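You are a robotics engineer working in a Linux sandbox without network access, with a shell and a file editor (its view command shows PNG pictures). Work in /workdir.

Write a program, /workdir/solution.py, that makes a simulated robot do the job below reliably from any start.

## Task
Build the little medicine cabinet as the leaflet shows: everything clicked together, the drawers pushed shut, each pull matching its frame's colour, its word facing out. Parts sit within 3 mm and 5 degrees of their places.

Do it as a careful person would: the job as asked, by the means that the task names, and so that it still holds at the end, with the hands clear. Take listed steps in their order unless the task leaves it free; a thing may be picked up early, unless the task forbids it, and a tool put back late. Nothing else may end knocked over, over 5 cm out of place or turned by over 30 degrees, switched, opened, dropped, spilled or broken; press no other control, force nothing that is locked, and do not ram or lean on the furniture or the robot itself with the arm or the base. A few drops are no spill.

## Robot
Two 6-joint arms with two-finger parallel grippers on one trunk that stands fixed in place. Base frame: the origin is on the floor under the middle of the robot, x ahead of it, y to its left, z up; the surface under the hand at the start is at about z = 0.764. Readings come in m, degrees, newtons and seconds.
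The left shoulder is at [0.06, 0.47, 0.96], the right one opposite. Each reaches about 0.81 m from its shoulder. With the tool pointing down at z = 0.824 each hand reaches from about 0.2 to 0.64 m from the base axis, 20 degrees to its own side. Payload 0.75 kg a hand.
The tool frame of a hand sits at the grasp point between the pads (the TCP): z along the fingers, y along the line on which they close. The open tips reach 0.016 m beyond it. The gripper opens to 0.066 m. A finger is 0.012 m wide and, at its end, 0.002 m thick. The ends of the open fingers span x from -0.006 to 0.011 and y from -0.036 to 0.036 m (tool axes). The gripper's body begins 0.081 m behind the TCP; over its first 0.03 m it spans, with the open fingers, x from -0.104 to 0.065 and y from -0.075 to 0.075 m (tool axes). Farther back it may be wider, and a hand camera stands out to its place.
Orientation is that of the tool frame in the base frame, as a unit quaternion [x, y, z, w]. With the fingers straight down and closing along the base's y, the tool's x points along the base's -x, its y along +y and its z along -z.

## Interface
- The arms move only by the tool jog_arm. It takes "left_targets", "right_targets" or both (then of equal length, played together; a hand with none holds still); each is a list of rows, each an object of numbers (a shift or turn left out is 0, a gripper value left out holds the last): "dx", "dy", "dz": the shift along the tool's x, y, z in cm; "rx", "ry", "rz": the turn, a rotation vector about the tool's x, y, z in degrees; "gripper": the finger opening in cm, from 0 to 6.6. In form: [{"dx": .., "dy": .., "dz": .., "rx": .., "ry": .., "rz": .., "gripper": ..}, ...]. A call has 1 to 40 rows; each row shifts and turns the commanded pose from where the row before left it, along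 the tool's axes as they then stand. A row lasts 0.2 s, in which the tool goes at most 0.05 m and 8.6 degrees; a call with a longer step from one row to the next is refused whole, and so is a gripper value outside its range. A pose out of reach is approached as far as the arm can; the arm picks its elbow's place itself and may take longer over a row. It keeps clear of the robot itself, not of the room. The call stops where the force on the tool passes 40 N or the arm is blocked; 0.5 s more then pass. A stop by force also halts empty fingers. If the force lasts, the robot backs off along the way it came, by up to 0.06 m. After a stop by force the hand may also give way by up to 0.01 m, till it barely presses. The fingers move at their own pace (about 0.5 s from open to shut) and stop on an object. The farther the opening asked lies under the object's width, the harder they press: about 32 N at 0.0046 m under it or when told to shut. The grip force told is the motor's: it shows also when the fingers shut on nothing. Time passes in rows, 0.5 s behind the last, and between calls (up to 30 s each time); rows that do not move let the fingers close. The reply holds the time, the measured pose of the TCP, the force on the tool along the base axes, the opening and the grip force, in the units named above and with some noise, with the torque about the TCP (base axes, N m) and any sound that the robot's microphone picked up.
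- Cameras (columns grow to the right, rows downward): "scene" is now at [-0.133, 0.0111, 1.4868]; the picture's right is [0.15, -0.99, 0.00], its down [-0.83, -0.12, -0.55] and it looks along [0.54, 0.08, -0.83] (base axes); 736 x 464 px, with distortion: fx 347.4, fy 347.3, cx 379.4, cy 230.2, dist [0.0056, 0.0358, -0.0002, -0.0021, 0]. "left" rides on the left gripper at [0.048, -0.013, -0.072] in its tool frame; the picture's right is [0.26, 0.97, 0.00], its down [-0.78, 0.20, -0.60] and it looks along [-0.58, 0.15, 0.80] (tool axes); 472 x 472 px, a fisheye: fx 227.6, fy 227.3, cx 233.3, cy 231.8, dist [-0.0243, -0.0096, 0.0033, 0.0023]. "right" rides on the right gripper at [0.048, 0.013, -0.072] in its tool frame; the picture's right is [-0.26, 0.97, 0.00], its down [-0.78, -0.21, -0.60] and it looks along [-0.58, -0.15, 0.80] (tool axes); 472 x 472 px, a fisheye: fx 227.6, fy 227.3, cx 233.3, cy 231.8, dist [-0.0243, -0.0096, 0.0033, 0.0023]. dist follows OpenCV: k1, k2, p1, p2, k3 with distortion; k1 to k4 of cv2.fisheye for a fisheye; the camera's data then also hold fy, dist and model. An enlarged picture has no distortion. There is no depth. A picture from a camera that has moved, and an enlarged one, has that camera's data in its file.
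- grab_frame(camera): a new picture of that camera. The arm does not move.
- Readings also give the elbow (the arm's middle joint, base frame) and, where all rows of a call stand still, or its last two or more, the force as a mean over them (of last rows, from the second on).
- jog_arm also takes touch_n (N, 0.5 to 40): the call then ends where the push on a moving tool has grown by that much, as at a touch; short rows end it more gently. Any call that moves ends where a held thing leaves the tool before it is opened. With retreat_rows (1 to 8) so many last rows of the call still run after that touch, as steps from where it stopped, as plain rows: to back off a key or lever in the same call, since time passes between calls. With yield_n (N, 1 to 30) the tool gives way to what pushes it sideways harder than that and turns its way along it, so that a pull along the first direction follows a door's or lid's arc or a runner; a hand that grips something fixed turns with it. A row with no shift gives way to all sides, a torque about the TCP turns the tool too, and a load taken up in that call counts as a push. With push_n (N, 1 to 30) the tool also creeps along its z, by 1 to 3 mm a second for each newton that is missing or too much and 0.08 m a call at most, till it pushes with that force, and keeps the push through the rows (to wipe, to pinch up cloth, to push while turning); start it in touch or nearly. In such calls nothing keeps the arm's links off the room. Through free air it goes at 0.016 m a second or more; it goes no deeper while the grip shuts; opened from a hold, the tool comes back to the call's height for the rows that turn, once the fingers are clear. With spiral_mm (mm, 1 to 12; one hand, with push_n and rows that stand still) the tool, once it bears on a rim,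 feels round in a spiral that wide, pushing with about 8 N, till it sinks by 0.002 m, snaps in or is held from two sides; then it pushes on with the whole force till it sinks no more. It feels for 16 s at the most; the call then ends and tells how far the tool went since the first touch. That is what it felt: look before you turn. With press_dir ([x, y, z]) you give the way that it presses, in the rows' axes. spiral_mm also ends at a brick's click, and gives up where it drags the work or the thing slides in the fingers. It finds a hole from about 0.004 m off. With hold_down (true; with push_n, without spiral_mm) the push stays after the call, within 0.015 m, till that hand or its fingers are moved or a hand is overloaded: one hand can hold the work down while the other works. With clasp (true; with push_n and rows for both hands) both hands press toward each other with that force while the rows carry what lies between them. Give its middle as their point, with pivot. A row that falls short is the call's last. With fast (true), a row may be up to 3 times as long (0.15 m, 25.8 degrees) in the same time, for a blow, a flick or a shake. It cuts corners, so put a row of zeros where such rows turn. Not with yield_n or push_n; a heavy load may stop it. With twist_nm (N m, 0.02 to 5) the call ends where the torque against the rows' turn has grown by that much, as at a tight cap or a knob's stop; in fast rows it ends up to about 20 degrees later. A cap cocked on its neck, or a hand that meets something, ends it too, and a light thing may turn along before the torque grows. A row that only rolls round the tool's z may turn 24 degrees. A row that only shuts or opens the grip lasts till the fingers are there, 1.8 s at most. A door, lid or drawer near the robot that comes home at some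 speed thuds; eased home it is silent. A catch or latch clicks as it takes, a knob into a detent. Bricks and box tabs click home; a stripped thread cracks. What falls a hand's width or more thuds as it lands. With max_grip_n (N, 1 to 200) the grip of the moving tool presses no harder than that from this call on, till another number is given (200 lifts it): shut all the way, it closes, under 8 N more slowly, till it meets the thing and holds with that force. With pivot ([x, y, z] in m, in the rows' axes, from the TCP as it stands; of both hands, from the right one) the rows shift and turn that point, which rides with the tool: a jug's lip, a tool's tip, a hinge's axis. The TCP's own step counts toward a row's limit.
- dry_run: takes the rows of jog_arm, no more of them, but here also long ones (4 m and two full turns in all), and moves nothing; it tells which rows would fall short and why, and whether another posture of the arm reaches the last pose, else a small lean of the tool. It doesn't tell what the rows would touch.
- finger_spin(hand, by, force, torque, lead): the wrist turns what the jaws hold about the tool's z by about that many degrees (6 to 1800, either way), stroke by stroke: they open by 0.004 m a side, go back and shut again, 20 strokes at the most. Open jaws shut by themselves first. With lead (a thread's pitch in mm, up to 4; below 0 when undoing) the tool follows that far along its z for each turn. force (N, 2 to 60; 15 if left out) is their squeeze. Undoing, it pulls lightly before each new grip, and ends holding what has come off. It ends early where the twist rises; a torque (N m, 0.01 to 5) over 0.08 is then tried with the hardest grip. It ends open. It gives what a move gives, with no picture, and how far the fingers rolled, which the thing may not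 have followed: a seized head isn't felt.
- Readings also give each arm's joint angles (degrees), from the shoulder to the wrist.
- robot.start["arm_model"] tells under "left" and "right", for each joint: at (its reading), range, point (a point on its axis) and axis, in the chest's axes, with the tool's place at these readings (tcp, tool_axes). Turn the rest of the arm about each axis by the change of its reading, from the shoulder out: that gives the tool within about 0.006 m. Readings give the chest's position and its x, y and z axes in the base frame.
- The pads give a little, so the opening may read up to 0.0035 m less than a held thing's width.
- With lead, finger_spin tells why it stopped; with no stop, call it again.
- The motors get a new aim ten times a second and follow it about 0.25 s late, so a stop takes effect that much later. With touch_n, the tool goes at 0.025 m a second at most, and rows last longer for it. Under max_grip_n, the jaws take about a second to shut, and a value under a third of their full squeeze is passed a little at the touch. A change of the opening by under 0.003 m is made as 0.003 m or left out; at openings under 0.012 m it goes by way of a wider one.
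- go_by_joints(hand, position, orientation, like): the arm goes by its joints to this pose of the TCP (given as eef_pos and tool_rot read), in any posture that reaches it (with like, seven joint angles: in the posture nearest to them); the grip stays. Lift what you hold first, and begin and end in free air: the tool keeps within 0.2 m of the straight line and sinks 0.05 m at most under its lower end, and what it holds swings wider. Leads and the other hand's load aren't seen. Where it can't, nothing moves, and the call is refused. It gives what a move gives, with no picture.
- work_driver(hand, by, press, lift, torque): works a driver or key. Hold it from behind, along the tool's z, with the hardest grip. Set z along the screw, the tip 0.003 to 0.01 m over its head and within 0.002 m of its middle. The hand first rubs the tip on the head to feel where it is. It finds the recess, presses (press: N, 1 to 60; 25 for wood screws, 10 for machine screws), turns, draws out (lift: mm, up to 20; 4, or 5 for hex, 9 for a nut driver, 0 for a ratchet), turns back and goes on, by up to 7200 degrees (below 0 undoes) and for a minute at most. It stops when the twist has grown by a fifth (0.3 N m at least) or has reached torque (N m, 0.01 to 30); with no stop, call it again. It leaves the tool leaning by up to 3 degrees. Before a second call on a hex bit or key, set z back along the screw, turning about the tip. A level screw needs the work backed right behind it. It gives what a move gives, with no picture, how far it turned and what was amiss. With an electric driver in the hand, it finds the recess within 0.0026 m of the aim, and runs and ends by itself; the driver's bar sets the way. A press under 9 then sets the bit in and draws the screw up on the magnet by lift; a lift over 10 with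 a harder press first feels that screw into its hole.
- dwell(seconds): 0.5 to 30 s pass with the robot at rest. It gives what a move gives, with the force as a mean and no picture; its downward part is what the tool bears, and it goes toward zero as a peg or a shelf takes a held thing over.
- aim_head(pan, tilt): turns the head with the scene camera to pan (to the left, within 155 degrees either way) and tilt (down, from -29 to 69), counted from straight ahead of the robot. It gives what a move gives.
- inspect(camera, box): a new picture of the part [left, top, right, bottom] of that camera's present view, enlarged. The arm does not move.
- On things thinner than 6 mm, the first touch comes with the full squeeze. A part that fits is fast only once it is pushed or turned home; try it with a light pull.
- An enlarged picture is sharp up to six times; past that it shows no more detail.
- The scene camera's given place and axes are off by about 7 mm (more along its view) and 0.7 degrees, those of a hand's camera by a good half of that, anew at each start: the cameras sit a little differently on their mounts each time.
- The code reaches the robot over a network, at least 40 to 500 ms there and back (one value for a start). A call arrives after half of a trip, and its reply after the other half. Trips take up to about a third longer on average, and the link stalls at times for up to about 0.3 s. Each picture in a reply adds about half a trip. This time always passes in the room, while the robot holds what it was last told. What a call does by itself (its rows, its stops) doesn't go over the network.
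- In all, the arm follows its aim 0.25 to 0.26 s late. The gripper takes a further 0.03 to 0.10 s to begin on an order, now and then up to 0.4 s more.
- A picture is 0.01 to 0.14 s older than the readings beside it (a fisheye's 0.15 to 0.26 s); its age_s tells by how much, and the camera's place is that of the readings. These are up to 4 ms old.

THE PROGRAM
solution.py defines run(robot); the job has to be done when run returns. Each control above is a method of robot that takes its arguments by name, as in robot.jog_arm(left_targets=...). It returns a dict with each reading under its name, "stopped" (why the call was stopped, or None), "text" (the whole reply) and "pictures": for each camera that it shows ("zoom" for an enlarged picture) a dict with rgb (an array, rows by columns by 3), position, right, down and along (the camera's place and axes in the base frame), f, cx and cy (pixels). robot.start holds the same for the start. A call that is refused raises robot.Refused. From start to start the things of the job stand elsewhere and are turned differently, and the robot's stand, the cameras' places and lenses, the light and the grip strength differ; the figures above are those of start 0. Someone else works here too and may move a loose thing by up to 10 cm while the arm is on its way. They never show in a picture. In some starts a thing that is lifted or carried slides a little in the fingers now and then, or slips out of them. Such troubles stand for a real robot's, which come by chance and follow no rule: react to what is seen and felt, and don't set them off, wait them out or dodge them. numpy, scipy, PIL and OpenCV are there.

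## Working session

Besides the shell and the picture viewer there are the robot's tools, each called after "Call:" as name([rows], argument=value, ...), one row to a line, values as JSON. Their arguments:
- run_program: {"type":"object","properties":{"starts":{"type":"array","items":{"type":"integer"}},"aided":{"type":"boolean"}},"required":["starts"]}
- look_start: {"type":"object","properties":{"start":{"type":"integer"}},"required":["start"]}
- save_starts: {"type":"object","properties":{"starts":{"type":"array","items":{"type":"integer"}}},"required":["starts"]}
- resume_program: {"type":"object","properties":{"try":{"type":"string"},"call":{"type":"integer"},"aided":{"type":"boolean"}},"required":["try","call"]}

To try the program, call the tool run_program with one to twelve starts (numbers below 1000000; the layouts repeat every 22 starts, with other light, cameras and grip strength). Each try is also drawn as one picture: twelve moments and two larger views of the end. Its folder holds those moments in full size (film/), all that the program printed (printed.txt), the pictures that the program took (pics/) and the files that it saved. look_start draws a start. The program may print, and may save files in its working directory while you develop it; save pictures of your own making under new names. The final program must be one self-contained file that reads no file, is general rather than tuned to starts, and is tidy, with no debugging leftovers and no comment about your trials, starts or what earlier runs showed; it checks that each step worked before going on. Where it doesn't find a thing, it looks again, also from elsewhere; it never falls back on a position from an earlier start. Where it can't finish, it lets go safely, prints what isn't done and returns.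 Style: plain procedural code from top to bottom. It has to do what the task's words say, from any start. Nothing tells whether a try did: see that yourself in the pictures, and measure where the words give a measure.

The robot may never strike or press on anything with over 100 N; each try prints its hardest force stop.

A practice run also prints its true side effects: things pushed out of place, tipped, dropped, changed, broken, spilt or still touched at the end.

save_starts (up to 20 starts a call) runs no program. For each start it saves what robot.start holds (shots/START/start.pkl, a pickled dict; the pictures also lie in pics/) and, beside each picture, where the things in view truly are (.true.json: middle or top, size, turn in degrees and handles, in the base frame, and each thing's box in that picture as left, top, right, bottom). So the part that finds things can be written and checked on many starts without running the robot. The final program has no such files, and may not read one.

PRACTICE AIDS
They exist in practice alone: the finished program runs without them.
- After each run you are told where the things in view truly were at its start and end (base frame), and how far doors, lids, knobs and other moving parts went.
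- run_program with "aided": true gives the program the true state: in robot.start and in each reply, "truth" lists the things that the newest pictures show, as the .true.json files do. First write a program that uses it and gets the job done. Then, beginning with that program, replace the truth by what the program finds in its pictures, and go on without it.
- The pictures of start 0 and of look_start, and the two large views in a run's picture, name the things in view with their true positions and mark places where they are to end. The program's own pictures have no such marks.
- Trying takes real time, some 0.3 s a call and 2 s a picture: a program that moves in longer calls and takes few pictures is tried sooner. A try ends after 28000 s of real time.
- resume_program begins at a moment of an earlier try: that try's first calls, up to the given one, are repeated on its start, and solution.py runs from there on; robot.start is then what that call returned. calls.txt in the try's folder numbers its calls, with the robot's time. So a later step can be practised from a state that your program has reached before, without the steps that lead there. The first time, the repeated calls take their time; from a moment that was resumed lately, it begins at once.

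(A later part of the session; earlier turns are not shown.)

Call:
run_program(starts=[25,31,4,0,3,15,16,17,18,19], aided=true)

```text
start 25: the program ran to its end; ended at 1385 s after 679 calls; force stops 0; side effects: none; picture: runs/035_start25/film.png
truly, at the start (base frame, m): blue drawer frame middle [0.445, 0.22, 0.801], turned -90.0 degrees; small drawer middle [0.34, 0.515, 0.794], turned -90.0 degrees; small drawer middle [0.34, 0.37, 0.794], turned -90.0 degrees; small drawer middle [0.34, 0.07, 0.794], turned -90.0 degrees; green drawer frame middle [0.505, 0.37, 0.8], turned -90.0 degrees; yellow drawer frame middle [0.505, 0.515, 0.8], turned -90.0 degrees; cabinet top middle [0.505, 0.07, 0.783], turned -90.0 degrees; carrying handle middle [0.54, -0.07, 0.794], turned -90.0 degrees; blue drawer pull middle [0.419, -0.043, 0.781], turned -48.0 degrees; green drawer pull middle [0.487, -0.108, 0.781], turned -54.0 degrees; yellow drawer pull middle [0.283, -0.094, 0.781], turned 108.0 degrees; medicine cabinet kit board middle [0.415, 0.22, 0.768], turned -90.0 degrees; medicine cabinet leaflet middle [0.703, 0.21, 0.897], turned -92.0 degrees
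truly, at the end (base frame, m): blue drawer frame middle [0.462, 0.226, 0.801], turned -88.0 degrees; small drawer middle [0.447, 0.226, 0.904], turned -88.0 degrees; small drawer middle [0.447, 0.226, 0.853], turned -88.0 degrees; small drawer middle [0.447, 0.226, 0.803], turned -88.0 degrees; green drawer frame middle [0.462, 0.226, 0.852], turned -88.0 degrees; yellow drawer frame middle [0.462, 0.226, 0.902], turned -88.0 degrees; cabinet top middle [0.462, 0.226, 0.935], turned -88.0 degrees; carrying handle middle [0.462, 0.226, 0.954], turned -89.0 degrees; blue drawer pull middle [0.39, 0.224, 0.797], turned -88.0 degrees; green drawer pull middle [0.39, 0.224, 0.847], turned -87.0 degrees; yellow drawer pull middle [0.39, 0.224, 0.897], turned -87.0 degrees; yellow t-shirt middle [0.377, -0.427, 0.775], its own corners (two of the hem, then the upper outer ends) [[0.486, -0.4, 0.777], [0.485, -0.475, 0.772], [0.406, -0.494, 0.773], [0.406, -0.364, 0.775]], the middle of its top edge [0.488, -0.423, 0.773], 29% lying open; right tool box catch middle [0.638, -0.427, 0.896], turned to 0.0 degrees (shut 0.0, open 100.0); medicine cabinet kit board middle [0.417, 0.221, 0.768], turned -90.0 degrees
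truly, parts that move: right tool box catch turns from 0 (shut) to 100 (open) degrees: 0 at the start, 0 to 0 on the way, 0 at the end
left: [] []

start 31: the program ran to its end; ended at 1404 s after 734 calls; force stops 0; side effects: none; picture: runs/035_start31/film.png
truly, at the start (base frame, m): blue drawer frame middle [0.445, 0.22, 0.801], turned -90.0 degrees; small drawer middle [0.34, 0.515, 0.794], turned -90.0 degrees; small drawer middle [0.34, 0.37, 0.794], turned -90.0 degrees; small drawer middle [0.324, 0.057, 0.794], turned -20.0 degrees; green drawer frame middle [0.505, 0.37, 0.8], turned -90.0 degrees; yellow drawer frame middle [0.505, 0.515, 0.8], turned -90.0 degrees; cabinet top middle [0.505, 0.07, 0.783], turned -90.0 degrees; carrying handle middle [0.54, -0.07, 0.794], turned -90.0 degrees; blue drawer pull middle [0.369, -0.066, 0.781], turned -90.0 degrees; green drawer pull middle [0.42, -0.126, 0.781], turned 49.0 degrees; yellow drawer pull middle [0.309, -0.131, 0.781], turned -164.0 degrees; medicine cabinet kit board middle [0.415, 0.22, 0.768], turned -90.0 degrees; medicine cabinet leaflet middle [0.703, 0.246, 0.897], turned -89.0 degrees
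truly, at the end (base frame, m): blue drawer frame middle [0.477, 0.236, 0.801], turned -84.0 degrees; small drawer middle [0.463, 0.235, 0.904], turned -84.0 degrees; small drawer middle [0.463, 0.235, 0.853], turned -84.0 degrees; small drawer middle [0.463, 0.235, 0.803], turned -84.0 degrees; green drawer frame middle [0.477, 0.236, 0.852], turned -84.0 degrees; yellow drawer frame middle [0.477, 0.236, 0.902], turned -84.0 degrees; cabinet top middle [0.477, 0.236, 0.935], turned -84.0 degrees; carrying handle middle [0.477, 0.236, 0.954], turned -84.0 degrees; blue drawer pull middle [0.405, 0.229, 0.797], turned -82.0 degrees; green drawer pull middle [0.405, 0.229, 0.847], turned -83.0 degrees; yellow drawer pull middle [0.405, 0.229, 0.897], turned -83.0 degrees; yellow t-shirt middle [0.377, -0.427, 0.775], its own corners (two of the hem, then the upper outer ends) [[0.486, -0.4, 0.777], [0.485, -0.475, 0.772], [0.406, -0.494, 0.773], [0.406, -0.364, 0.775]], the middle of its top edge [0.488, -0.423, 0.773], 29% lying open; right tool box catch middle [0.638, -0.427, 0.896], turned to 0.0 degrees (shut 0.0, open 100.0); medicine cabinet kit board middle [0.415, 0.22, 0.768], turned -90.0 degrees
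truly, parts that move: right tool box catch turns from 0 (shut) to 100 (open) degrees: 0 at the start, 0 to 0 on the way, 0 at the end
left: [] ['the yellow frame is not where it was', 'the left arm was stopped: stopped in row 30 (left hand): the held thing left the tool; the commanded pose is now the measured one']

start 4: the program ran to its end; ended at 1341 s after 704 calls; force stops 0; side effects: none; picture: runs/035_start4/film.png
truly, at the start (base frame, m): blue drawer frame middle [0.445, 0.12, 0.801], turned -90.0 degrees; small drawer middle [0.34, 0.415, 0.794], turned -90.0 degrees; small drawer middle [0.34, 0.27, 0.794], turned -90.0 degrees; small drawer middle [0.302, -0.056, 0.794], turned -178.0 degrees; green drawer frame middle [0.505, 0.27, 0.8], turned -90.0 degrees; yellow drawer frame middle [0.505, 0.415, 0.8], turned -90.0 degrees; cabinet top middle [0.505, -0.03, 0.783], turned -90.0 degrees; carrying handle middle [0.54, -0.17, 0.794], turned -90.0 degrees; blue drawer pull middle [0.393, -0.079, 0.781], turned 136.0 degrees; green drawer pull middle [0.445, -0.128, 0.781], turned 76.0 degrees; yellow drawer pull middle [0.306, -0.183, 0.781], turned -108.0 degrees; medicine cabinet kit board middle [0.415, 0.12, 0.768], turned -90.0 degrees; medicine cabinet leaflet middle [0.704, 0.134, 0.897], turned -89.0 degrees
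truly, at the end (base frame, m): blue drawer frame middle [0.454, 0.126, 0.801], turned -84.0 degrees; small drawer middle [0.439, 0.123, 0.904], turned -84.0 degrees; small drawer middle [0.439, 0.124, 0.853], turned -84.0 degrees; small drawer middle [0.439, 0.125, 0.803], turned -84.0 degrees; green drawer frame middle [0.454, 0.126, 0.852], turned -84.0 degrees; yellow drawer frame middle [0.454, 0.126, 0.902], turned -84.0 degrees; cabinet top middle [0.454, 0.126, 0.935], turned -84.0 degrees; carrying handle middle [0.454, 0.126, 0.954], turned -84.0 degrees; blue drawer pull middle [0.382, 0.119, 0.797], turned -84.0 degrees; green drawer pull middle [0.382, 0.118, 0.847], turned -83.0 degrees; yellow drawer pull middle [0.382, 0.118, 0.897], turned -84.0 degrees; yellow t-shirt middle [0.377, -0.527, 0.775], its own corners (two of the hem, then the upper outer ends) [[0.486, -0.5, 0.777], [0.485, -0.575, 0.772], [0.406, -0.594, 0.773], [0.406, -0.464, 0.775]], the middle of its top edge [0.488, -0.523, 0.773], 29% lying open; right tool box catch middle [0.638, -0.527, 0.896], turned to 0.0 degrees (shut 0.0, open 100.0)
truly, parts that move: right tool box catch turns from 0 (shut) to 100 (open) degrees: 0 at the start, 0 to 0 on the way, 0 at the end
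left: [] []

start 0: the program ran to its end; ended at 1322 s after 683 calls; force stops 0; side effects: none; picture: runs/035_start0/film.png
truly, at the start (base frame, m): blue drawer frame middle [0.445, 0.22, 0.801], turned -90.0 degrees; small drawer middle [0.34, 0.515, 0.794], turned -90.0 degrees; small drawer middle [0.34, 0.37, 0.794], turned -90.0 degrees; small drawer middle [0.34, 0.07, 0.794], turned -90.0 degrees; green drawer frame middle [0.505, 0.37, 0.8], turned -90.0 degrees; yellow drawer frame middle [0.505, 0.515, 0.8], turned -90.0 degrees; cabinet top middle [0.505, 0.07, 0.783], turned -90.0 degrees; carrying handle middle [0.54, -0.07, 0.794], turned -90.0 degrees; blue drawer pull middle [0.274, -0.076, 0.781], turned 165.0 degrees; green drawer pull middle [0.488, -0.024, 0.781], turned 57.0 degrees; yellow drawer pull middle [0.414, -0.082, 0.781], turned 6.0 degrees; medicine cabinet kit board middle [0.415, 0.22, 0.768], turned -90.0 degrees; medicine cabinet leaflet middle [0.707, 0.207, 0.897], turned -92.0 degrees
truly, at the end (base frame, m): blue drawer frame middle [0.456, 0.225, 0.801], turned -89.0 degrees; small drawer middle [0.442, 0.226, 0.904], turned -89.0 degrees; small drawer middle [0.442, 0.226, 0.853], turned -89.0 degrees; small drawer middle [0.442, 0.224, 0.803], turned -89.0 degrees; green drawer frame middle [0.456, 0.225, 0.852], turned -89.0 degrees; yellow drawer frame middle [0.456, 0.225, 0.902], turned -89.0 degrees; cabinet top middle [0.456, 0.225, 0.935], turned -89.0 degrees; carrying handle middle [0.456, 0.225, 0.954], turned -90.0 degrees; blue drawer pull middle [0.384, 0.223, 0.797], turned -88.0 degrees; green drawer pull middle [0.384, 0.224, 0.847], turned -88.0 degrees; yellow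 drawer pull middle [0.384, 0.224, 0.897], turned -88.0 degrees; yellow t-shirt middle [0.377, -0.427, 0.775], its own corners (two of the hem, then the upper outer ends) [[0.486, -0.4, 0.777], [0.485, -0.475, 0.772], [0.406, -0.494, 0.773], [0.406, -0.364, 0.775]], the middle of its top edge [0.488, -0.423, 0.773], 29% lying open; right tool box catch middle [0.638, -0.427, 0.896], turned to 0.0 degrees (shut 0.0, open 100.0); medicine cabinet kit board middle [0.415, 0.22, 0.768], turned -90.0 degrees
truly, parts that move: right tool box catch turns from 0 (shut) to 100 (open) degrees: 0 at the start, 0 to 0 on the way, 0 at the end
left: [] []

start 3: the program ran to its end; ended at 1270 s after 666 calls; force stops 0; side effects: none; picture: runs/035_start3/film.png
truly, at the start (base frame, m): blue drawer frame middle [0.445, 0.22, 0.801], turned -90.0 degrees; small drawer middle [0.34, 0.515, 0.794], turned -90.0 degrees; small drawer middle [0.34, 0.37, 0.794], turned -90.0 degrees; small drawer middle [0.34, 0.07, 0.794], turned -90.0 degrees; green drawer frame middle [0.505, 0.37, 0.8], turned -90.0 degrees; yellow drawer frame middle [0.505, 0.515, 0.8], turned -90.0 degrees; cabinet top middle [0.505, 0.07, 0.783], turned -90.0 degrees; carrying handle middle [0.54, -0.07, 0.794], turned -90.0 degrees; blue drawer pull middle [0.419, -0.043, 0.781], turned -48.0 degrees; green drawer pull middle [0.487, -0.108, 0.781], turned -54.0 degrees; yellow drawer pull middle [0.283, -0.094, 0.781], turned 108.0 degrees; medicine cabinet kit board middle [0.415, 0.22, 0.768], turned -90.0 degrees; medicine cabinet leaflet middle [0.703, 0.21, 0.897], turned -92.0 degrees
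truly, at the end (base frame, m): blue drawer frame middle [0.451, 0.223, 0.801], turned -89.0 degrees; small drawer middle [0.436, 0.224, 0.904], turned -89.0 degrees; small drawer middle [0.436, 0.224, 0.853], turned -89.0 degrees; small drawer middle [0.436, 0.224, 0.803], turned -89.0 degrees; green drawer frame middle [0.451, 0.223, 0.852], turned -89.0 degrees; yellow drawer frame middle [0.451, 0.223, 0.902], turned -89.0 degrees; cabinet top middle [0.451, 0.223, 0.935], turned -89.0 degrees; carrying handle middle [0.451, 0.223, 0.954], turned -89.0 degrees; blue drawer pull middle [0.379, 0.223, 0.797], turned -88.0 degrees; green drawer pull middle [0.379, 0.223, 0.847], turned -89.0 degrees; yellow drawer pull middle [0.379, 0.223, 0.897], turned -88.0 degrees; yellow t-shirt middle [0.377, -0.427, 0.775], its own corners (two of the hem, then the upper outer ends) [[0.486, -0.4, 0.777], [0.485, -0.475, 0.772], [0.406, -0.494, 0.773], [0.406, -0.364, 0.775]], the middle of its top edge [0.488, -0.423, 0.773], 29% lying open; right tool box catch middle [0.638, -0.427, 0.896], turned to 0.0 degrees (shut 0.0, open 100.0); medicine cabinet kit board middle [0.415, 0.22, 0.768], turned -90.0 degrees
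truly, parts that move: right tool box catch turns from 0 (shut) to 100 (open) degrees: 0 at the start, 0 to 0 on the way, 0 at the end
left: [] []

start 15: the program ran to its end; ended at 1305 s after 708 calls; force stops 0; side effects: none; picture: runs/035_start15/film.png
truly, at the start (base frame, m): blue drawer frame middle [0.445, 0.12, 0.801], turned -90.0 degrees; small drawer middle [0.34, 0.415, 0.794], turned -90.0 degrees; small drawer middle [0.34, 0.27, 0.794], turned -90.0 degrees; small drawer middle [0.34, -0.03, 0.794], turned -90.0 degrees; green drawer frame middle [0.505, 0.27, 0.8], turned -90.0 degrees; yellow drawer frame middle [0.505, 0.415, 0.8], turned -90.0 degrees; cabinet top middle [0.504, -0.053, 0.783], turned -86.0 degrees; carrying handle middle [0.54, -0.17, 0.794], turned -90.0 degrees; blue drawer pull middle [0.395, -0.138, 0.781], turned 119.0 degrees; green drawer pull middle [0.49, -0.168, 0.781], turned 23.0 degrees; yellow drawer pull middle [0.371, -0.224, 0.781], turned 140.0 degrees; medicine cabinet kit board middle [0.415, 0.12, 0.768], turned -90.0 degrees; medicine cabinet leaflet middle [0.706, 0.137, 0.897], turned -92.0 degrees
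truly, at the end (base frame, m): blue drawer frame middle [0.456, 0.127, 0.801], turned -86.0 degrees; small drawer middle [0.441, 0.126, 0.904], turned -86.0 degrees; small drawer middle [0.441, 0.126, 0.853], turned -86.0 degrees; small drawer middle [0.441, 0.126, 0.803], turned -86.0 degrees; green drawer frame middle [0.456, 0.127, 0.852], turned -86.0 degrees; yellow drawer frame middle [0.456, 0.127, 0.902], turned -86.0 degrees; cabinet top middle [0.456, 0.127, 0.935], turned -86.0 degrees; carrying handle middle [0.456, 0.127, 0.954], turned -86.0 degrees; blue drawer pull middle [0.384, 0.122, 0.797], turned -86.0 degrees; green drawer pull middle [0.384, 0.123, 0.847], turned -86.0 degrees; yellow drawer pull middle [0.384, 0.122, 0.897], turned -85.0 degrees; yellow t-shirt middle [0.377, -0.527, 0.775], its own corners (two of the hem, then the upper outer ends) [[0.486, -0.5, 0.777], [0.485, -0.575, 0.772], [0.406, -0.594, 0.773], [0.406, -0.464, 0.775]], the middle of its top edge [0.488, -0.523, 0.773], 29% lying open; right tool box catch middle [0.638, -0.527, 0.896], turned to 0.0 degrees (shut 0.0, open 100.0)
truly, parts that move: right tool box catch turns from 0 (shut) to 100 (open) degrees: 0 at the start, 0 to 0 on the way, 0 at the end
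left: [] []

start 16: the program ran to its end; ended at 1303 s after 690 calls; force stops 0; side effects: none; picture: runs/035_start16/film.png
truly, at the start (base frame, m): blue drawer frame middle [0.445, 0.22, 0.801], turned -90.0 degrees; small drawer middle [0.341, 0.515, 0.794], turned -90.0 degrees; small drawer middle [0.34, 0.37, 0.794], turned -90.0 degrees; small drawer middle [0.357, 0.075, 0.794], turned -94.0 degrees; green drawer frame middle [0.505, 0.37, 0.8], turned -90.0 degrees; yellow drawer frame middle [0.505, 0.515, 0.8], turned -90.0 degrees; cabinet top middle [0.505, 0.07, 0.783], turned -90.0 degrees; carrying handle middle [0.54, -0.07, 0.794], turned -90.0 degrees; blue drawer pull middle [0.277, -0.058, 0.781], turned -157.0 degrees; green drawer pull middle [0.502, -0.057, 0.781], turned -66.0 degrees; yellow drawer pull middle [0.358, -0.088, 0.781], turned 102.0 degrees; medicine cabinet kit board middle [0.415, 0.22, 0.768], turned -90.0 degrees; medicine cabinet leaflet middle [0.705, 0.22, 0.897], turned -90.0 degrees
truly, at the end (base frame, m): blue drawer frame middle [0.468, 0.23, 0.801], turned -89.0 degrees; small drawer middle [0.454, 0.23, 0.904], turned -89.0 degrees; small drawer middle [0.454, 0.23, 0.853], turned -89.0 degrees; small drawer middle [0.454, 0.23, 0.803], turned -89.0 degrees; green drawer frame middle [0.468, 0.23, 0.852], turned -89.0 degrees; yellow drawer frame middle [0.468, 0.23, 0.902], turned -89.0 degrees; cabinet top middle [0.468, 0.23, 0.935], turned 91.0 degrees; carrying handle middle [0.468, 0.23, 0.954], turned -89.0 degrees; blue drawer pull middle [0.396, 0.229, 0.797], turned -89.0 degrees; green drawer pull middle [0.396, 0.229, 0.847], turned -88.0 degrees; yellow drawer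 pull middle [0.396, 0.229, 0.897], turned -88.0 degrees; yellow t-shirt middle [0.376, -0.428, 0.775], its own corners (two of the hem, then the upper outer ends) [[0.486, -0.4, 0.777], [0.485, -0.475, 0.772], [0.406, -0.494, 0.773], [0.406, -0.364, 0.775]], the middle of its top edge [0.488, -0.423, 0.773], 29% lying open; right tool box catch middle [0.638, -0.427, 0.896], turned to 0.0 degrees (shut 0.0, open 100.0); medicine cabinet kit board middle [0.415, 0.22, 0.768], turned -90.0 degrees
truly, parts that move: right tool box catch turns from 0 (shut) to 100 (open) degrees: 0 at the start, 0 to 0 on the way, 0 at the end
left: [] []

start 17: the program ran to its end; ended at 1519 s after 705 calls; force stops 0; side effects: none; picture: runs/035_start17/film.png
truly, at the start (base frame, m): blue drawer frame middle [0.445, 0.22, 0.801], turned -90.0 degrees; small drawer middle [0.341, 0.515, 0.794], turned -90.0 degrees; small drawer middle [0.34, 0.37, 0.794], turned -90.0 degrees; small drawer middle [0.34, 0.07, 0.794], turned -90.0 degrees; green drawer frame middle [0.505, 0.37, 0.8], turned -90.0 degrees; yellow drawer frame middle [0.505, 0.515, 0.8], turned -90.0 degrees; cabinet top middle [0.505, 0.07, 0.783], turned -90.0 degrees; carrying handle middle [0.54, -0.07, 0.794], turned -90.0 degrees; blue drawer pull middle [0.464, -0.054, 0.781], turned 123.0 degrees; green drawer pull middle [0.445, -0.12, 0.781], turned 22.0 degrees; yellow drawer pull middle [0.306, -0.032, 0.781], turned 52.0 degrees; medicine cabinet kit board middle [0.415, 0.22, 0.768], turned -90.0 degrees; medicine cabinet leaflet middle [0.705, 0.22, 0.897], turned -90.0 degrees
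truly, at the end (base frame, m): blue drawer frame middle [0.451, 0.222, 0.801], turned -89.0 degrees; small drawer middle [0.436, 0.223, 0.904], turned -90.0 degrees; small drawer middle [0.436, 0.223, 0.853], turned -90.0 degrees; small drawer middle [0.436, 0.222, 0.803], turned -89.0 degrees; green drawer frame middle [0.451, 0.222, 0.852], turned -90.0 degrees; yellow drawer frame middle [0.451, 0.222, 0.902], turned -90.0 degrees; cabinet top middle [0.451, 0.222, 0.935], turned -89.0 degrees; carrying handle middle [0.451, 0.222, 0.954], turned -90.0 degrees; blue drawer pull middle [0.379, 0.222, 0.797], turned -89.0 degrees; green drawer pull middle [0.379, 0.223, 0.847], turned -89.0 degrees; yellow drawer pull middle [0.379, 0.222, 0.897], turned -89.0 degrees; yellow t-shirt middle [0.376, -0.428, 0.775], its own corners (two of the hem, then the upper outer ends) [[0.486, -0.4, 0.777], [0.485, -0.475, 0.772], [0.406, -0.494, 0.773], [0.406, -0.364, 0.775]], the middle of its top edge [0.488, -0.423, 0.773], 29% lying open; right tool box catch middle [0.638, -0.427, 0.896], turned to 0.0 degrees (shut 0.0, open 100.0); medicine cabinet kit board middle [0.415, 0.22, 0.768], turned -90.0 degrees
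truly, parts that move: right tool box catch turns from 0 (shut) to 100 (open) degrees: 0 at the start, 0 to 0 on the way, 0 at the end
left: [] ['the yellow frame is not where it was']

start 18: the program ran to its end; ended at 1555 s after 717 calls; force stops 0; side effects: none; picture: runs/035_start18/film.png
truly, at the start (base frame, m): blue drawer frame middle [0.442, 0.224, 0.801], turned -90.0 degrees; small drawer middle [0.338, 0.519, 0.794], turned -90.0 degrees; small drawer middle [0.338, 0.374, 0.794], turned -90.0 degrees; small drawer middle [0.333, 0.05, 0.794], turned 123.0 degrees; green drawer frame middle [0.502, 0.373, 0.8], turned -90.0 degrees; yellow drawer frame middle [0.503, 0.518, 0.8], turned -90.0 degrees; cabinet top middle [0.502, 0.073, 0.783], turned -90.0 degrees; carrying handle middle [0.536, -0.067, 0.794], turned -90.0 degrees; blue drawer pull middle [0.435, -0.126, 0.781], turned 169.0 degrees; green drawer pull middle [0.375, -0.131, 0.781], turned -117.0 degrees; yellow drawer pull middle [0.306, -0.093, 0.781], turned -139.0 degrees; medicine cabinet kit board middle [0.412, 0.224, 0.768], turned -90.0 degrees; medicine cabinet leaflet middle [0.706, 0.277, 0.897], turned -91.0 degrees
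truly, at the end (base frame, m): blue drawer frame middle [0.455, 0.232, 0.801], turned -88.0 degrees; small drawer middle [0.441, 0.231, 0.904], turned -89.0 degrees; small drawer middle [0.441, 0.232, 0.853], turned -88.0 degrees; small drawer middle [0.441, 0.231, 0.803], turned -88.0 degrees; green drawer frame middle [0.455, 0.232, 0.852], turned -88.0 degrees; yellow drawer frame middle [0.455, 0.232, 0.902], turned -89.0 degrees; cabinet top middle [0.455, 0.232, 0.935], turned -89.0 degrees; carrying handle middle [0.455, 0.232, 0.954], turned -89.0 degrees; blue drawer pull middle [0.383, 0.23, 0.797], turned -88.0 degrees; green drawer pull middle [0.383, 0.23, 0.847], turned -87.0 degrees; yellow drawer pull middle [0.383, 0.23, 0.897], turned -87.0 degrees; yellow t-shirt middle [0.376, -0.428, 0.775], its own corners (two of the hem, then the upper outer ends) [[0.486, -0.4, 0.777], [0.485, -0.475, 0.772], [0.406, -0.494, 0.773], [0.406, -0.364, 0.775]], the middle of its top edge [0.488, -0.423, 0.773], 29% lying open; right tool box catch middle [0.638, -0.427, 0.896], turned to 0.0 degrees (shut 0.0, open 100.0); medicine cabinet kit board middle [0.412, 0.224, 0.768], turned -90.0 degrees
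truly, parts that move: right tool box catch turns from 0 (shut) to 100 (open) degrees: 0 at the start, 0 to 0 on the way, 0 at the end
left: [] []

start 19: the program ran to its end; ended at 1238 s after 669 calls; force stops 0; side effects: none; picture: runs/035_start19/film.png
truly, at the start (base frame, m): blue drawer frame middle [0.445, 0.22, 0.801], turned -90.0 degrees; small drawer middle [0.341, 0.515, 0.794], turned -90.0 degrees; small drawer middle [0.34, 0.37, 0.794], turned -90.0 degrees; small drawer middle [0.34, 0.07, 0.794], turned -90.0 degrees; green drawer frame middle [0.505, 0.37, 0.8], turned -90.0 degrees; yellow drawer frame middle [0.505, 0.515, 0.8], turned -90.0 degrees; cabinet top middle [0.505, 0.07, 0.783], turned -90.0 degrees; carrying handle middle [0.54, -0.07, 0.794], turned -90.0 degrees; blue drawer pull middle [0.388, -0.129, 0.781], turned 76.0 degrees; green drawer pull middle [0.261, -0.112, 0.781], turned 75.0 degrees; yellow drawer pull middle [0.283, -0.029, 0.781], turned 2.0 degrees; medicine cabinet kit board middle [0.415, 0.22, 0.768], turned -90.0 degrees; medicine cabinet leaflet middle [0.704, 0.216, 0.897], turned -89.0 degrees
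truly, at the end (base frame, m): blue drawer frame middle [0.458, 0.233, 0.801], turned -88.0 degrees; small drawer middle [0.444, 0.233, 0.904], turned -89.0 degrees; small drawer middle [0.444, 0.232, 0.853], turned -88.0 degrees; small drawer middle [0.444, 0.233, 0.803], turned -88.0 degrees; green drawer frame middle [0.458, 0.233, 0.852], turned -88.0 degrees; yellow drawer frame middle [0.458, 0.233, 0.902], turned -89.0 degrees; cabinet top middle [0.458, 0.233, 0.935], turned -89.0 degrees; carrying handle middle [0.458, 0.233, 0.954], turned -89.0 degrees; blue drawer pull middle [0.386, 0.231, 0.797], turned -88.0 degrees; green drawer pull middle [0.386, 0.23, 0.847], turned -88.0 degrees; yellow drawer pull middle [0.386, 0.232, 0.897], turned -88.0 degrees; yellow t-shirt middle [0.376, -0.428, 0.775], its own corners (two of the hem, then the upper outer ends) [[0.486, -0.4, 0.777], [0.485, -0.475, 0.772], [0.406, -0.494, 0.773], [0.406, -0.364, 0.775]], the middle of its top edge [0.488, -0.423, 0.773], 29% lying open; right tool box catch middle [0.638, -0.427, 0.896], turned to 0.0 degrees (shut 0.0, open 100.0); medicine cabinet kit board middle [0.415, 0.22, 0.768], turned -90.0 degrees
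truly, parts that move: right tool box catch turns from 0 (shut) to 100 (open) degrees: 0 at the start, 0 to 0 on the way, 0 at the end
left: [] []
```

```bash
cd /workdir; for s in 25 31 4 0 3 15 16 17 18 19; do echo "--- $s"; grep -h -E "filled|faces|TROUBLE|Starting" runs/035_start$s/log.txt | cut -c1-170; done
```

```text
--- 25
  . filled blue frame 0.93 0.91297656
  . filled green frame 0.98 0.9200229
  . filled yellow frame 0.94 0.93335575
  . filled first drawer 0.92 0.9855806
  . filled second drawer 0.87 0.9829219
  . filled third drawer 0.86 0.98386276
  . filled top 0.91 0.98434895
  . filled handle 0.96 0.7823193
  . filled blue pull 1.03 0.70076525
  . filled green pull 0.92 0.72531825
  . filled yellow pull 0.93 0.8280832
  . faces [ 5.6 24.  35.6 25.3]
  . faces [ 7.4 28.  37.7 26.5]
  . faces [15.5  5.7 28.  31.9]
--- 31
  . filled blue frame 0.94 0.9199505
  . filled green frame 0.98 0.9379487
  . filled yellow frame 0.96 0.93477404
  . filled first drawer 0.93 0.9976449
  . filled second drawer 0.87 0.9974046
  . filled third drawer 0.88 0.99629086
  . filled top 0.92 0.9961722
  . filled handle 0.93 0.7450094
  . filled blue pull 0.9 0.74832094
  . filled green pull 0.95 0.76499474
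  . filled yellow pull 0.88 0.7835745
  . faces [28.4  9.  29.1 39.2]
  . faces [ 8.6 21.9 41.6 26.1]
  . faces [21.5  4.5 28.6 31.5]
Starting the step again: the yellow frame is not where it was
!! TROUBLE the yellow frame is not where it was call 89
  . filled yellow frame 0.95 0.9366111
Starting the step again: the left arm was stopped: stopped in row 30 (left hand): the held thing left the tool; the commanded pose is now the measured one
!! TROUBLE the left arm was stopped: stopped in row 30 (left hand): the held thing left the tool; the commanded pose is now the measured one call 148
--- 4
  . filled blue frame 0.95 0.9334588
  . filled green frame 0.92 0.91580135
  . filled yellow frame 0.95 0.9238944
  . filled first drawer 0.84 0.99186045
  . filled second drawer 0.88 0.9867616
  . filled third drawer 0.88 0.9867487
  . filled top 0.92 0.98654276
  . filled handle 0.95 0.7797673
  . filled blue pull 0.99 0.7032305
  . filled green pull 0.96 0.7939454
  . filled yellow pull 0.96 0.88369304
  . faces [15.8  5.1 28.  32.1]
  . faces [ 9.7 24.6 42.4 25.7]
  . faces [27.1  8.3 29.5 33.9]
--- 0
  . filled blue frame 0.93 0.9003549
  . filled green frame 0.95 0.9115883
  . filled yellow frame 0.94 0.92745274
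  . filled first drawer 0.91 0.97092307
  . filled second drawer 0.86 0.97383654
  . filled third drawer 0.82 0.97277623
  . filled top 0.93 0.9839517
  . filled handle 0.93 0.757929
  . filled blue pull 0.88 0.7392284
  . filled green pull 0.93 0.71731067
  . filled yellow pull 0.91 0.8389985
  . faces [12.2  3.9 34.3 28.7]
  . faces [11.9 23.8 43.7 28.9]
  . faces [ 1.9  5.6 30.5 28.8]
  . faces [ 4.3 12.3 31.9 22.4]
--- 3
  . filled blue frame 0.94 0.893186
  . filled green frame 0.98 0.9006106
  . filled yellow frame 0.94 0.9498136
  . filled first drawer 0.93 0.9482122
  . filled second drawer 0.86 0.9540449
  . filled third drawer 0.86 0.94525874
  . filled top 0.92 0.9571146
  . filled handle 0.93 0.8031001
  . filled blue pull 0.99 0.6536251
  . filled green pull 0.88 0.6960824
  . filled yellow pull 0.93 0.84930754
  . faces [ 5.7 24.5 35.3 26.1]
  . faces [ 6.4 27.  36.7 26.4]
  . faces [14.2  8.5 30.4 31. ]
--- 15
  . filled blue frame 0.93 0.9276285
  . filled green frame 0.95 0.9185388
  . filled yellow frame 0.94 0.94148475
  . filled first drawer 0.89 0.9734935
  . filled second drawer 0.9 0.9685428
  . filled third drawer 0.88 0.968009
  . filled top 0.91 0.97328967
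  . filled handle 0.95 0.76411545
  . filled blue pull 1.08 0.6634882
  . filled green pull 0.92 0.72883475
  . filled yellow pull 0.92 0.87253606
  . faces [16.   5.9 27.3 32.2]
  . faces [ 7.2 22.5 42.3 25.9]
  . faces [ 8.6  2.4 32.3 28.2]
--- 16
  . filled blue frame 0.97 0.9243923
  . filled green frame 0.99 0.93452024
  . filled yellow frame 0.95 0.919449
  . filled first drawer 0.89 0.9895359
  . filled second drawer 0.86 0.9948645
  . filled third drawer 0.83 0.99455875
  . filled top 0.89 0.9368225
  . filled handle 0.93 0.75034696
  . filled blue pull 0.97 0.75612944
  . filled green pull 0.92 0.73678
  . filled yellow pull 0.94 0.8017638
  . faces [23.1  6.1 30.8 32.4]
  . faces [ 8.5 31.3 37.1 26.5]
  . faces [19.5  5.2 25.4 35.6]
--- 17
  . filled blue frame 0.93 0.9190141
  . filled green frame 0.95 0.93984294
  . filled yellow frame 0.95 0.92977995
  . filled first drawer 0.92 0.99393237
  . filled second drawer 0.86 0.99526733
  . filled third drawer 0.87 0.99411666
  . filled top 0.92 0.99754477
  . filled handle 0.97 0.7710885
  . filled blue pull 0.97 0.72863525
  . filled green pull 0.95 0.76197314
  . filled yellow pull 0.93 0.8192365
  . faces [18.7  6.3 26.8 34.2]
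  . faces [ 6.8 19.9 40.9 26.6]
  . faces [10.4 21.4 40.5 29.9]
Starting the step again: the yellow frame is not where it was
!! TROUBLE the yellow frame is not where it was call 88
  . filled yellow frame 0.96 0.9373178
--- 18
  . filled blue frame 0.94 0.9079623
  . filled green frame 0.91 0.93037254
  . filled yellow frame 0.96 0.9289966
  . filled first drawer 0.93 0.9955649
  . filled second drawer 0.86 0.9885626
  . filled third drawer 0.85 0.98860556
  . filled top 0.94 0.9878169
  . filled handle 0.95 0.7586529
  . filled blue pull 0.97 0.7459596
  . filled green pull 0.91 0.8098922
  . filled yellow pull 0.91 0.85185975
  . faces [12.5  2.9 33.1 27.3]
  . faces [27.7  5.7 26.1 33.4]
  . faces [24.3  5.  27.5 32.6]
--- 19
  . filled blue frame 0.94 0.91785055
  . filled green frame 0.93 0.91879785
  . filled yellow frame 0.95 0.9117864
  . filled first drawer 0.91 0.9925723
  . filled second drawer 0.86 0.9957118
  . filled third drawer 0.83 0.99487126
  . filled top 0.93 0.9944625
  . filled handle 0.93 0.74782896
  . filled blue pull 0.95 0.7626657
  . filled green pull 0.93 0.77162486
  . filled yellow pull 0.9 0.8166208
  . faces [ 9.  21.4 39.1 26.1]
  . faces [ 6.5 20.3 37.9 25.8]
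  . faces [ 2.   7.  30.  29.3]
```

View /workdir/runs/035_start31/film.png

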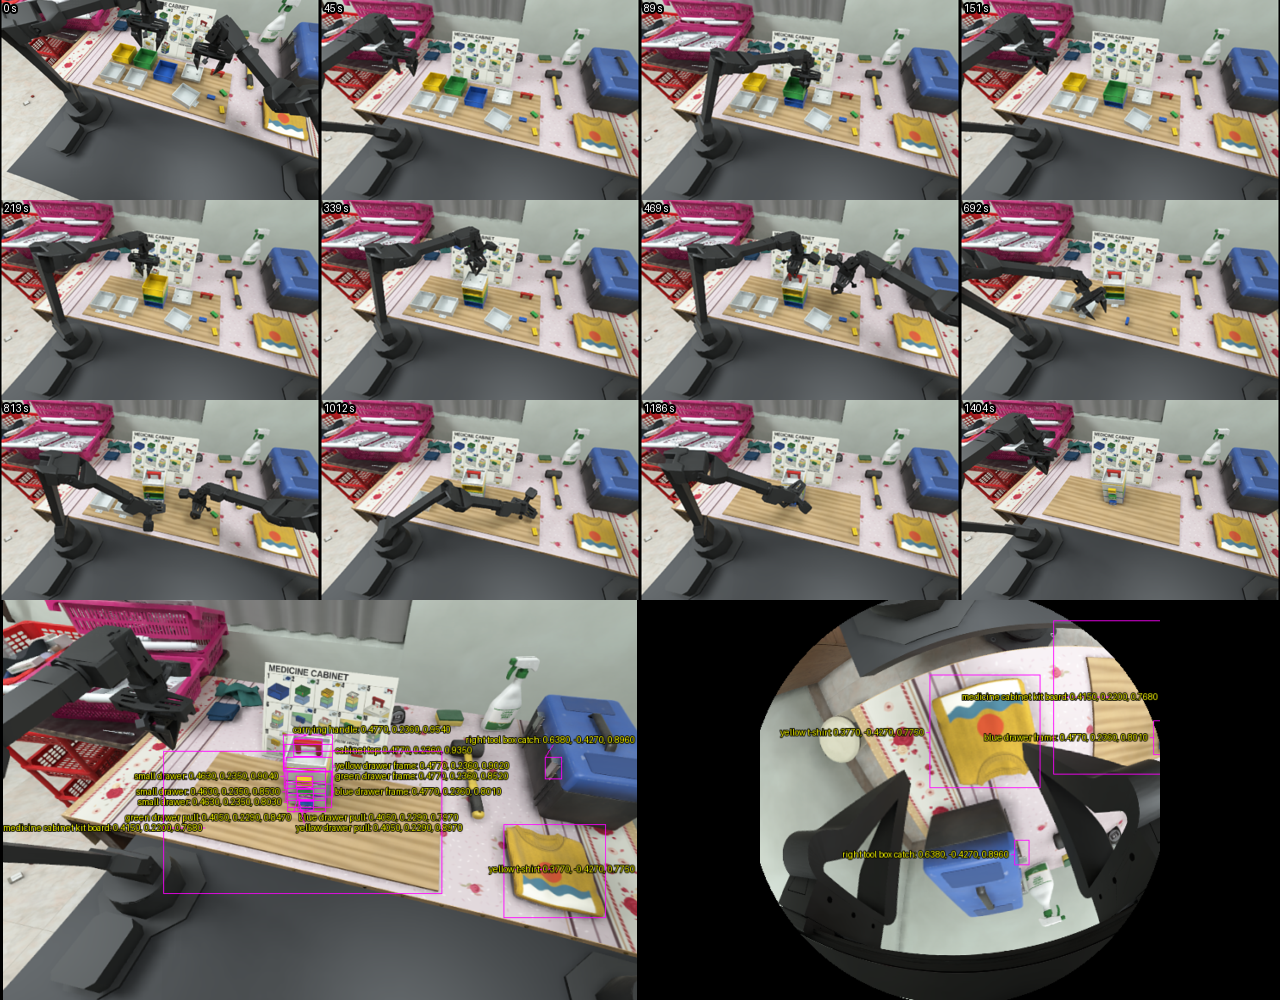

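```bash
cd /workdir; grep -n -B32 -A22 "call 148" runs/035_start31/log.txt | cut -c1-200 | head -90; sed -n 140,152p runs/035_start31/calls.txt | cut -c1-220
```

```text
327-  ! call 132 heard: snap
328-  . press 7 [-0.19  0.3  -1.1 ] [ 1.8 -0.8 10.9]
329-  . at [-0.16  0.68 -1.49] [-0.11  0.3   0.03]
330-  . at [-1.04  0.05 -2.13] [0.1  0.09 0.19]
331-     true blue drawer frame [0.443, 0.22, 0.801] -90.0 0
332-     true green drawer frame [0.443, 0.22, 0.852] -90.0 0
333-     true yellow drawer frame [0.443, 0.22, 0.902] -90.0 0
334-  . travel left 15 0.0 False
335-  ~scene blue/green/yellow #148 0.93 [ 0.4  0.5 -1.   0.   0.1  0. ]
336-  . there white 0.94
337-  . there red 0.89
338-  . there white 0.9
339-  . there white 0.89
340-  . there white 0.83
341-  . there blue 0.97
342-  . there green 0.87
343-  . there yellow 0.9
344-== refreshed call 138 t=0
345-  . step click the top on
346-  . plan top 1 3.5 0.38 13 [('left', [445, 61, 800], [-46, 52, 56, 1, 70, 41]), ('left', [385, 212, 950], [-38, 13, 94, 1, 72, 50])]
347-  . travel left 29 0.0 False
348-  ~left blue/green/red/white/yellow #149 0.46 [ 3.   0.3 -1.8 -0.1 -0.1  0. ]
349-  ~left white #150 0.83 [ 1.9  1.9 -1.1  0.4  0.2  0.1]
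350-  . at [ 1.16  2.29 -1.33] [ 0.04  0.26 -0.33]
351-  . at [ 0.1  -0.01 -0.44] [-0.06  0.03 -0.04]
352-  . gap 2.9
353-  . at [-1.05  0.38 -5.35] [ 0.44  0.54 -0.05]
354-  ~left white #151 0.73 [ 0.2  0.9 -0.   0.6  0.2  0.4]
355-  ~left white #152 0.73 [0.  1.  0.1 1.3 0.6 0.5]
356-  ~left white #153 0.72 [-0.   1.   0.1  1.3  0.6  0.5]
357-  . grip [-0.36 -0.26  0.43 -0.3  -0.61  0.36]
358-  . travel left 31 12.52 False
359:  ! call 148 stopped in row 30 (left hand): the held thing left the tool; the commanded pose is now the measured one
360-Starting the step again: the left arm was stopped: stopped in row 30 (left hand): the held thing left the tool; the commanded pose is now the measured one
361:!! TROUBLE the left arm was stopped: stopped in row 30 (left hand): the held thing left the tool; the commanded pose is now the measured one call 148
362-  . at [ 0.32 -0.02  5.42] [-0.73 -0.57  0.26]
363-  . travel left 14 0.0 False
364-  ~scene blue/green/yellow #154 0.83 [ 0.5  0.2 -1.4  0.   0.3  0. ]
365-  . there white 0.52
366-  ~scene white #155 0.85 [-11.1   8.5 -20.9   0.3   0.1   1.1]
367-  . there red 0.89
368-  . there white 0.91
369-  . there white 0.9
370-  . there white 0.82
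371-  . there blue 0.97
372-  . there green 0.89
373-  . there yellow 0.9
374-== refreshed call 154 t=0
375-  . step click the top on
376-  . plan top 1 3.5 0.34 35 [('left', [432, 276, 957], [-27, 13, 92, 1, 73, -29]), ('left', [446, 269, 950], [-27, 16, 88, 1, 73, -28])]
377-  . travel left 13 0.0 False
378-  ~left blue/green/red/white/yellow #156 0.73 [-6.2 -5.9  4.4 -0.4  0.4  0. ]
379-  . errors left [ 0.05  0.06 -0.46 -0.83  0.68  1.91 -1.29 -2.92 -0.22] shift [ 0.88 -0.34 -0.29 -0.2  -0.31  0.01]
380-  ~left white #157 0.85 [ 0.2  0.3 -0.3 -0.7  0.3 -0.1]
381-  . at [-0.21  0.26  1.62] [ 0.06 -0.02  0.17]
382-  . at [ 1.61 -0.67  0.88] [ 0.16 -0.26  0.12]
383-  . at [-0.48  0.23  0.09] [-0.07  0.2  -0.11]
140 254.5 s jog_arm
141 254.6 s grab_frame
142 255.2 s inspect
143 257.4 s jog_arm
144 259.7 s jog_arm
145 260.8 s jog_arm
146 262.9 s jog_arm
147 263.0 s inspect
148 270.5 s jog_arm
149 271.6 s jog_arm
150 274.7 s jog_arm
151 279.0 s jog_arm
152 279.1 s inspect
```

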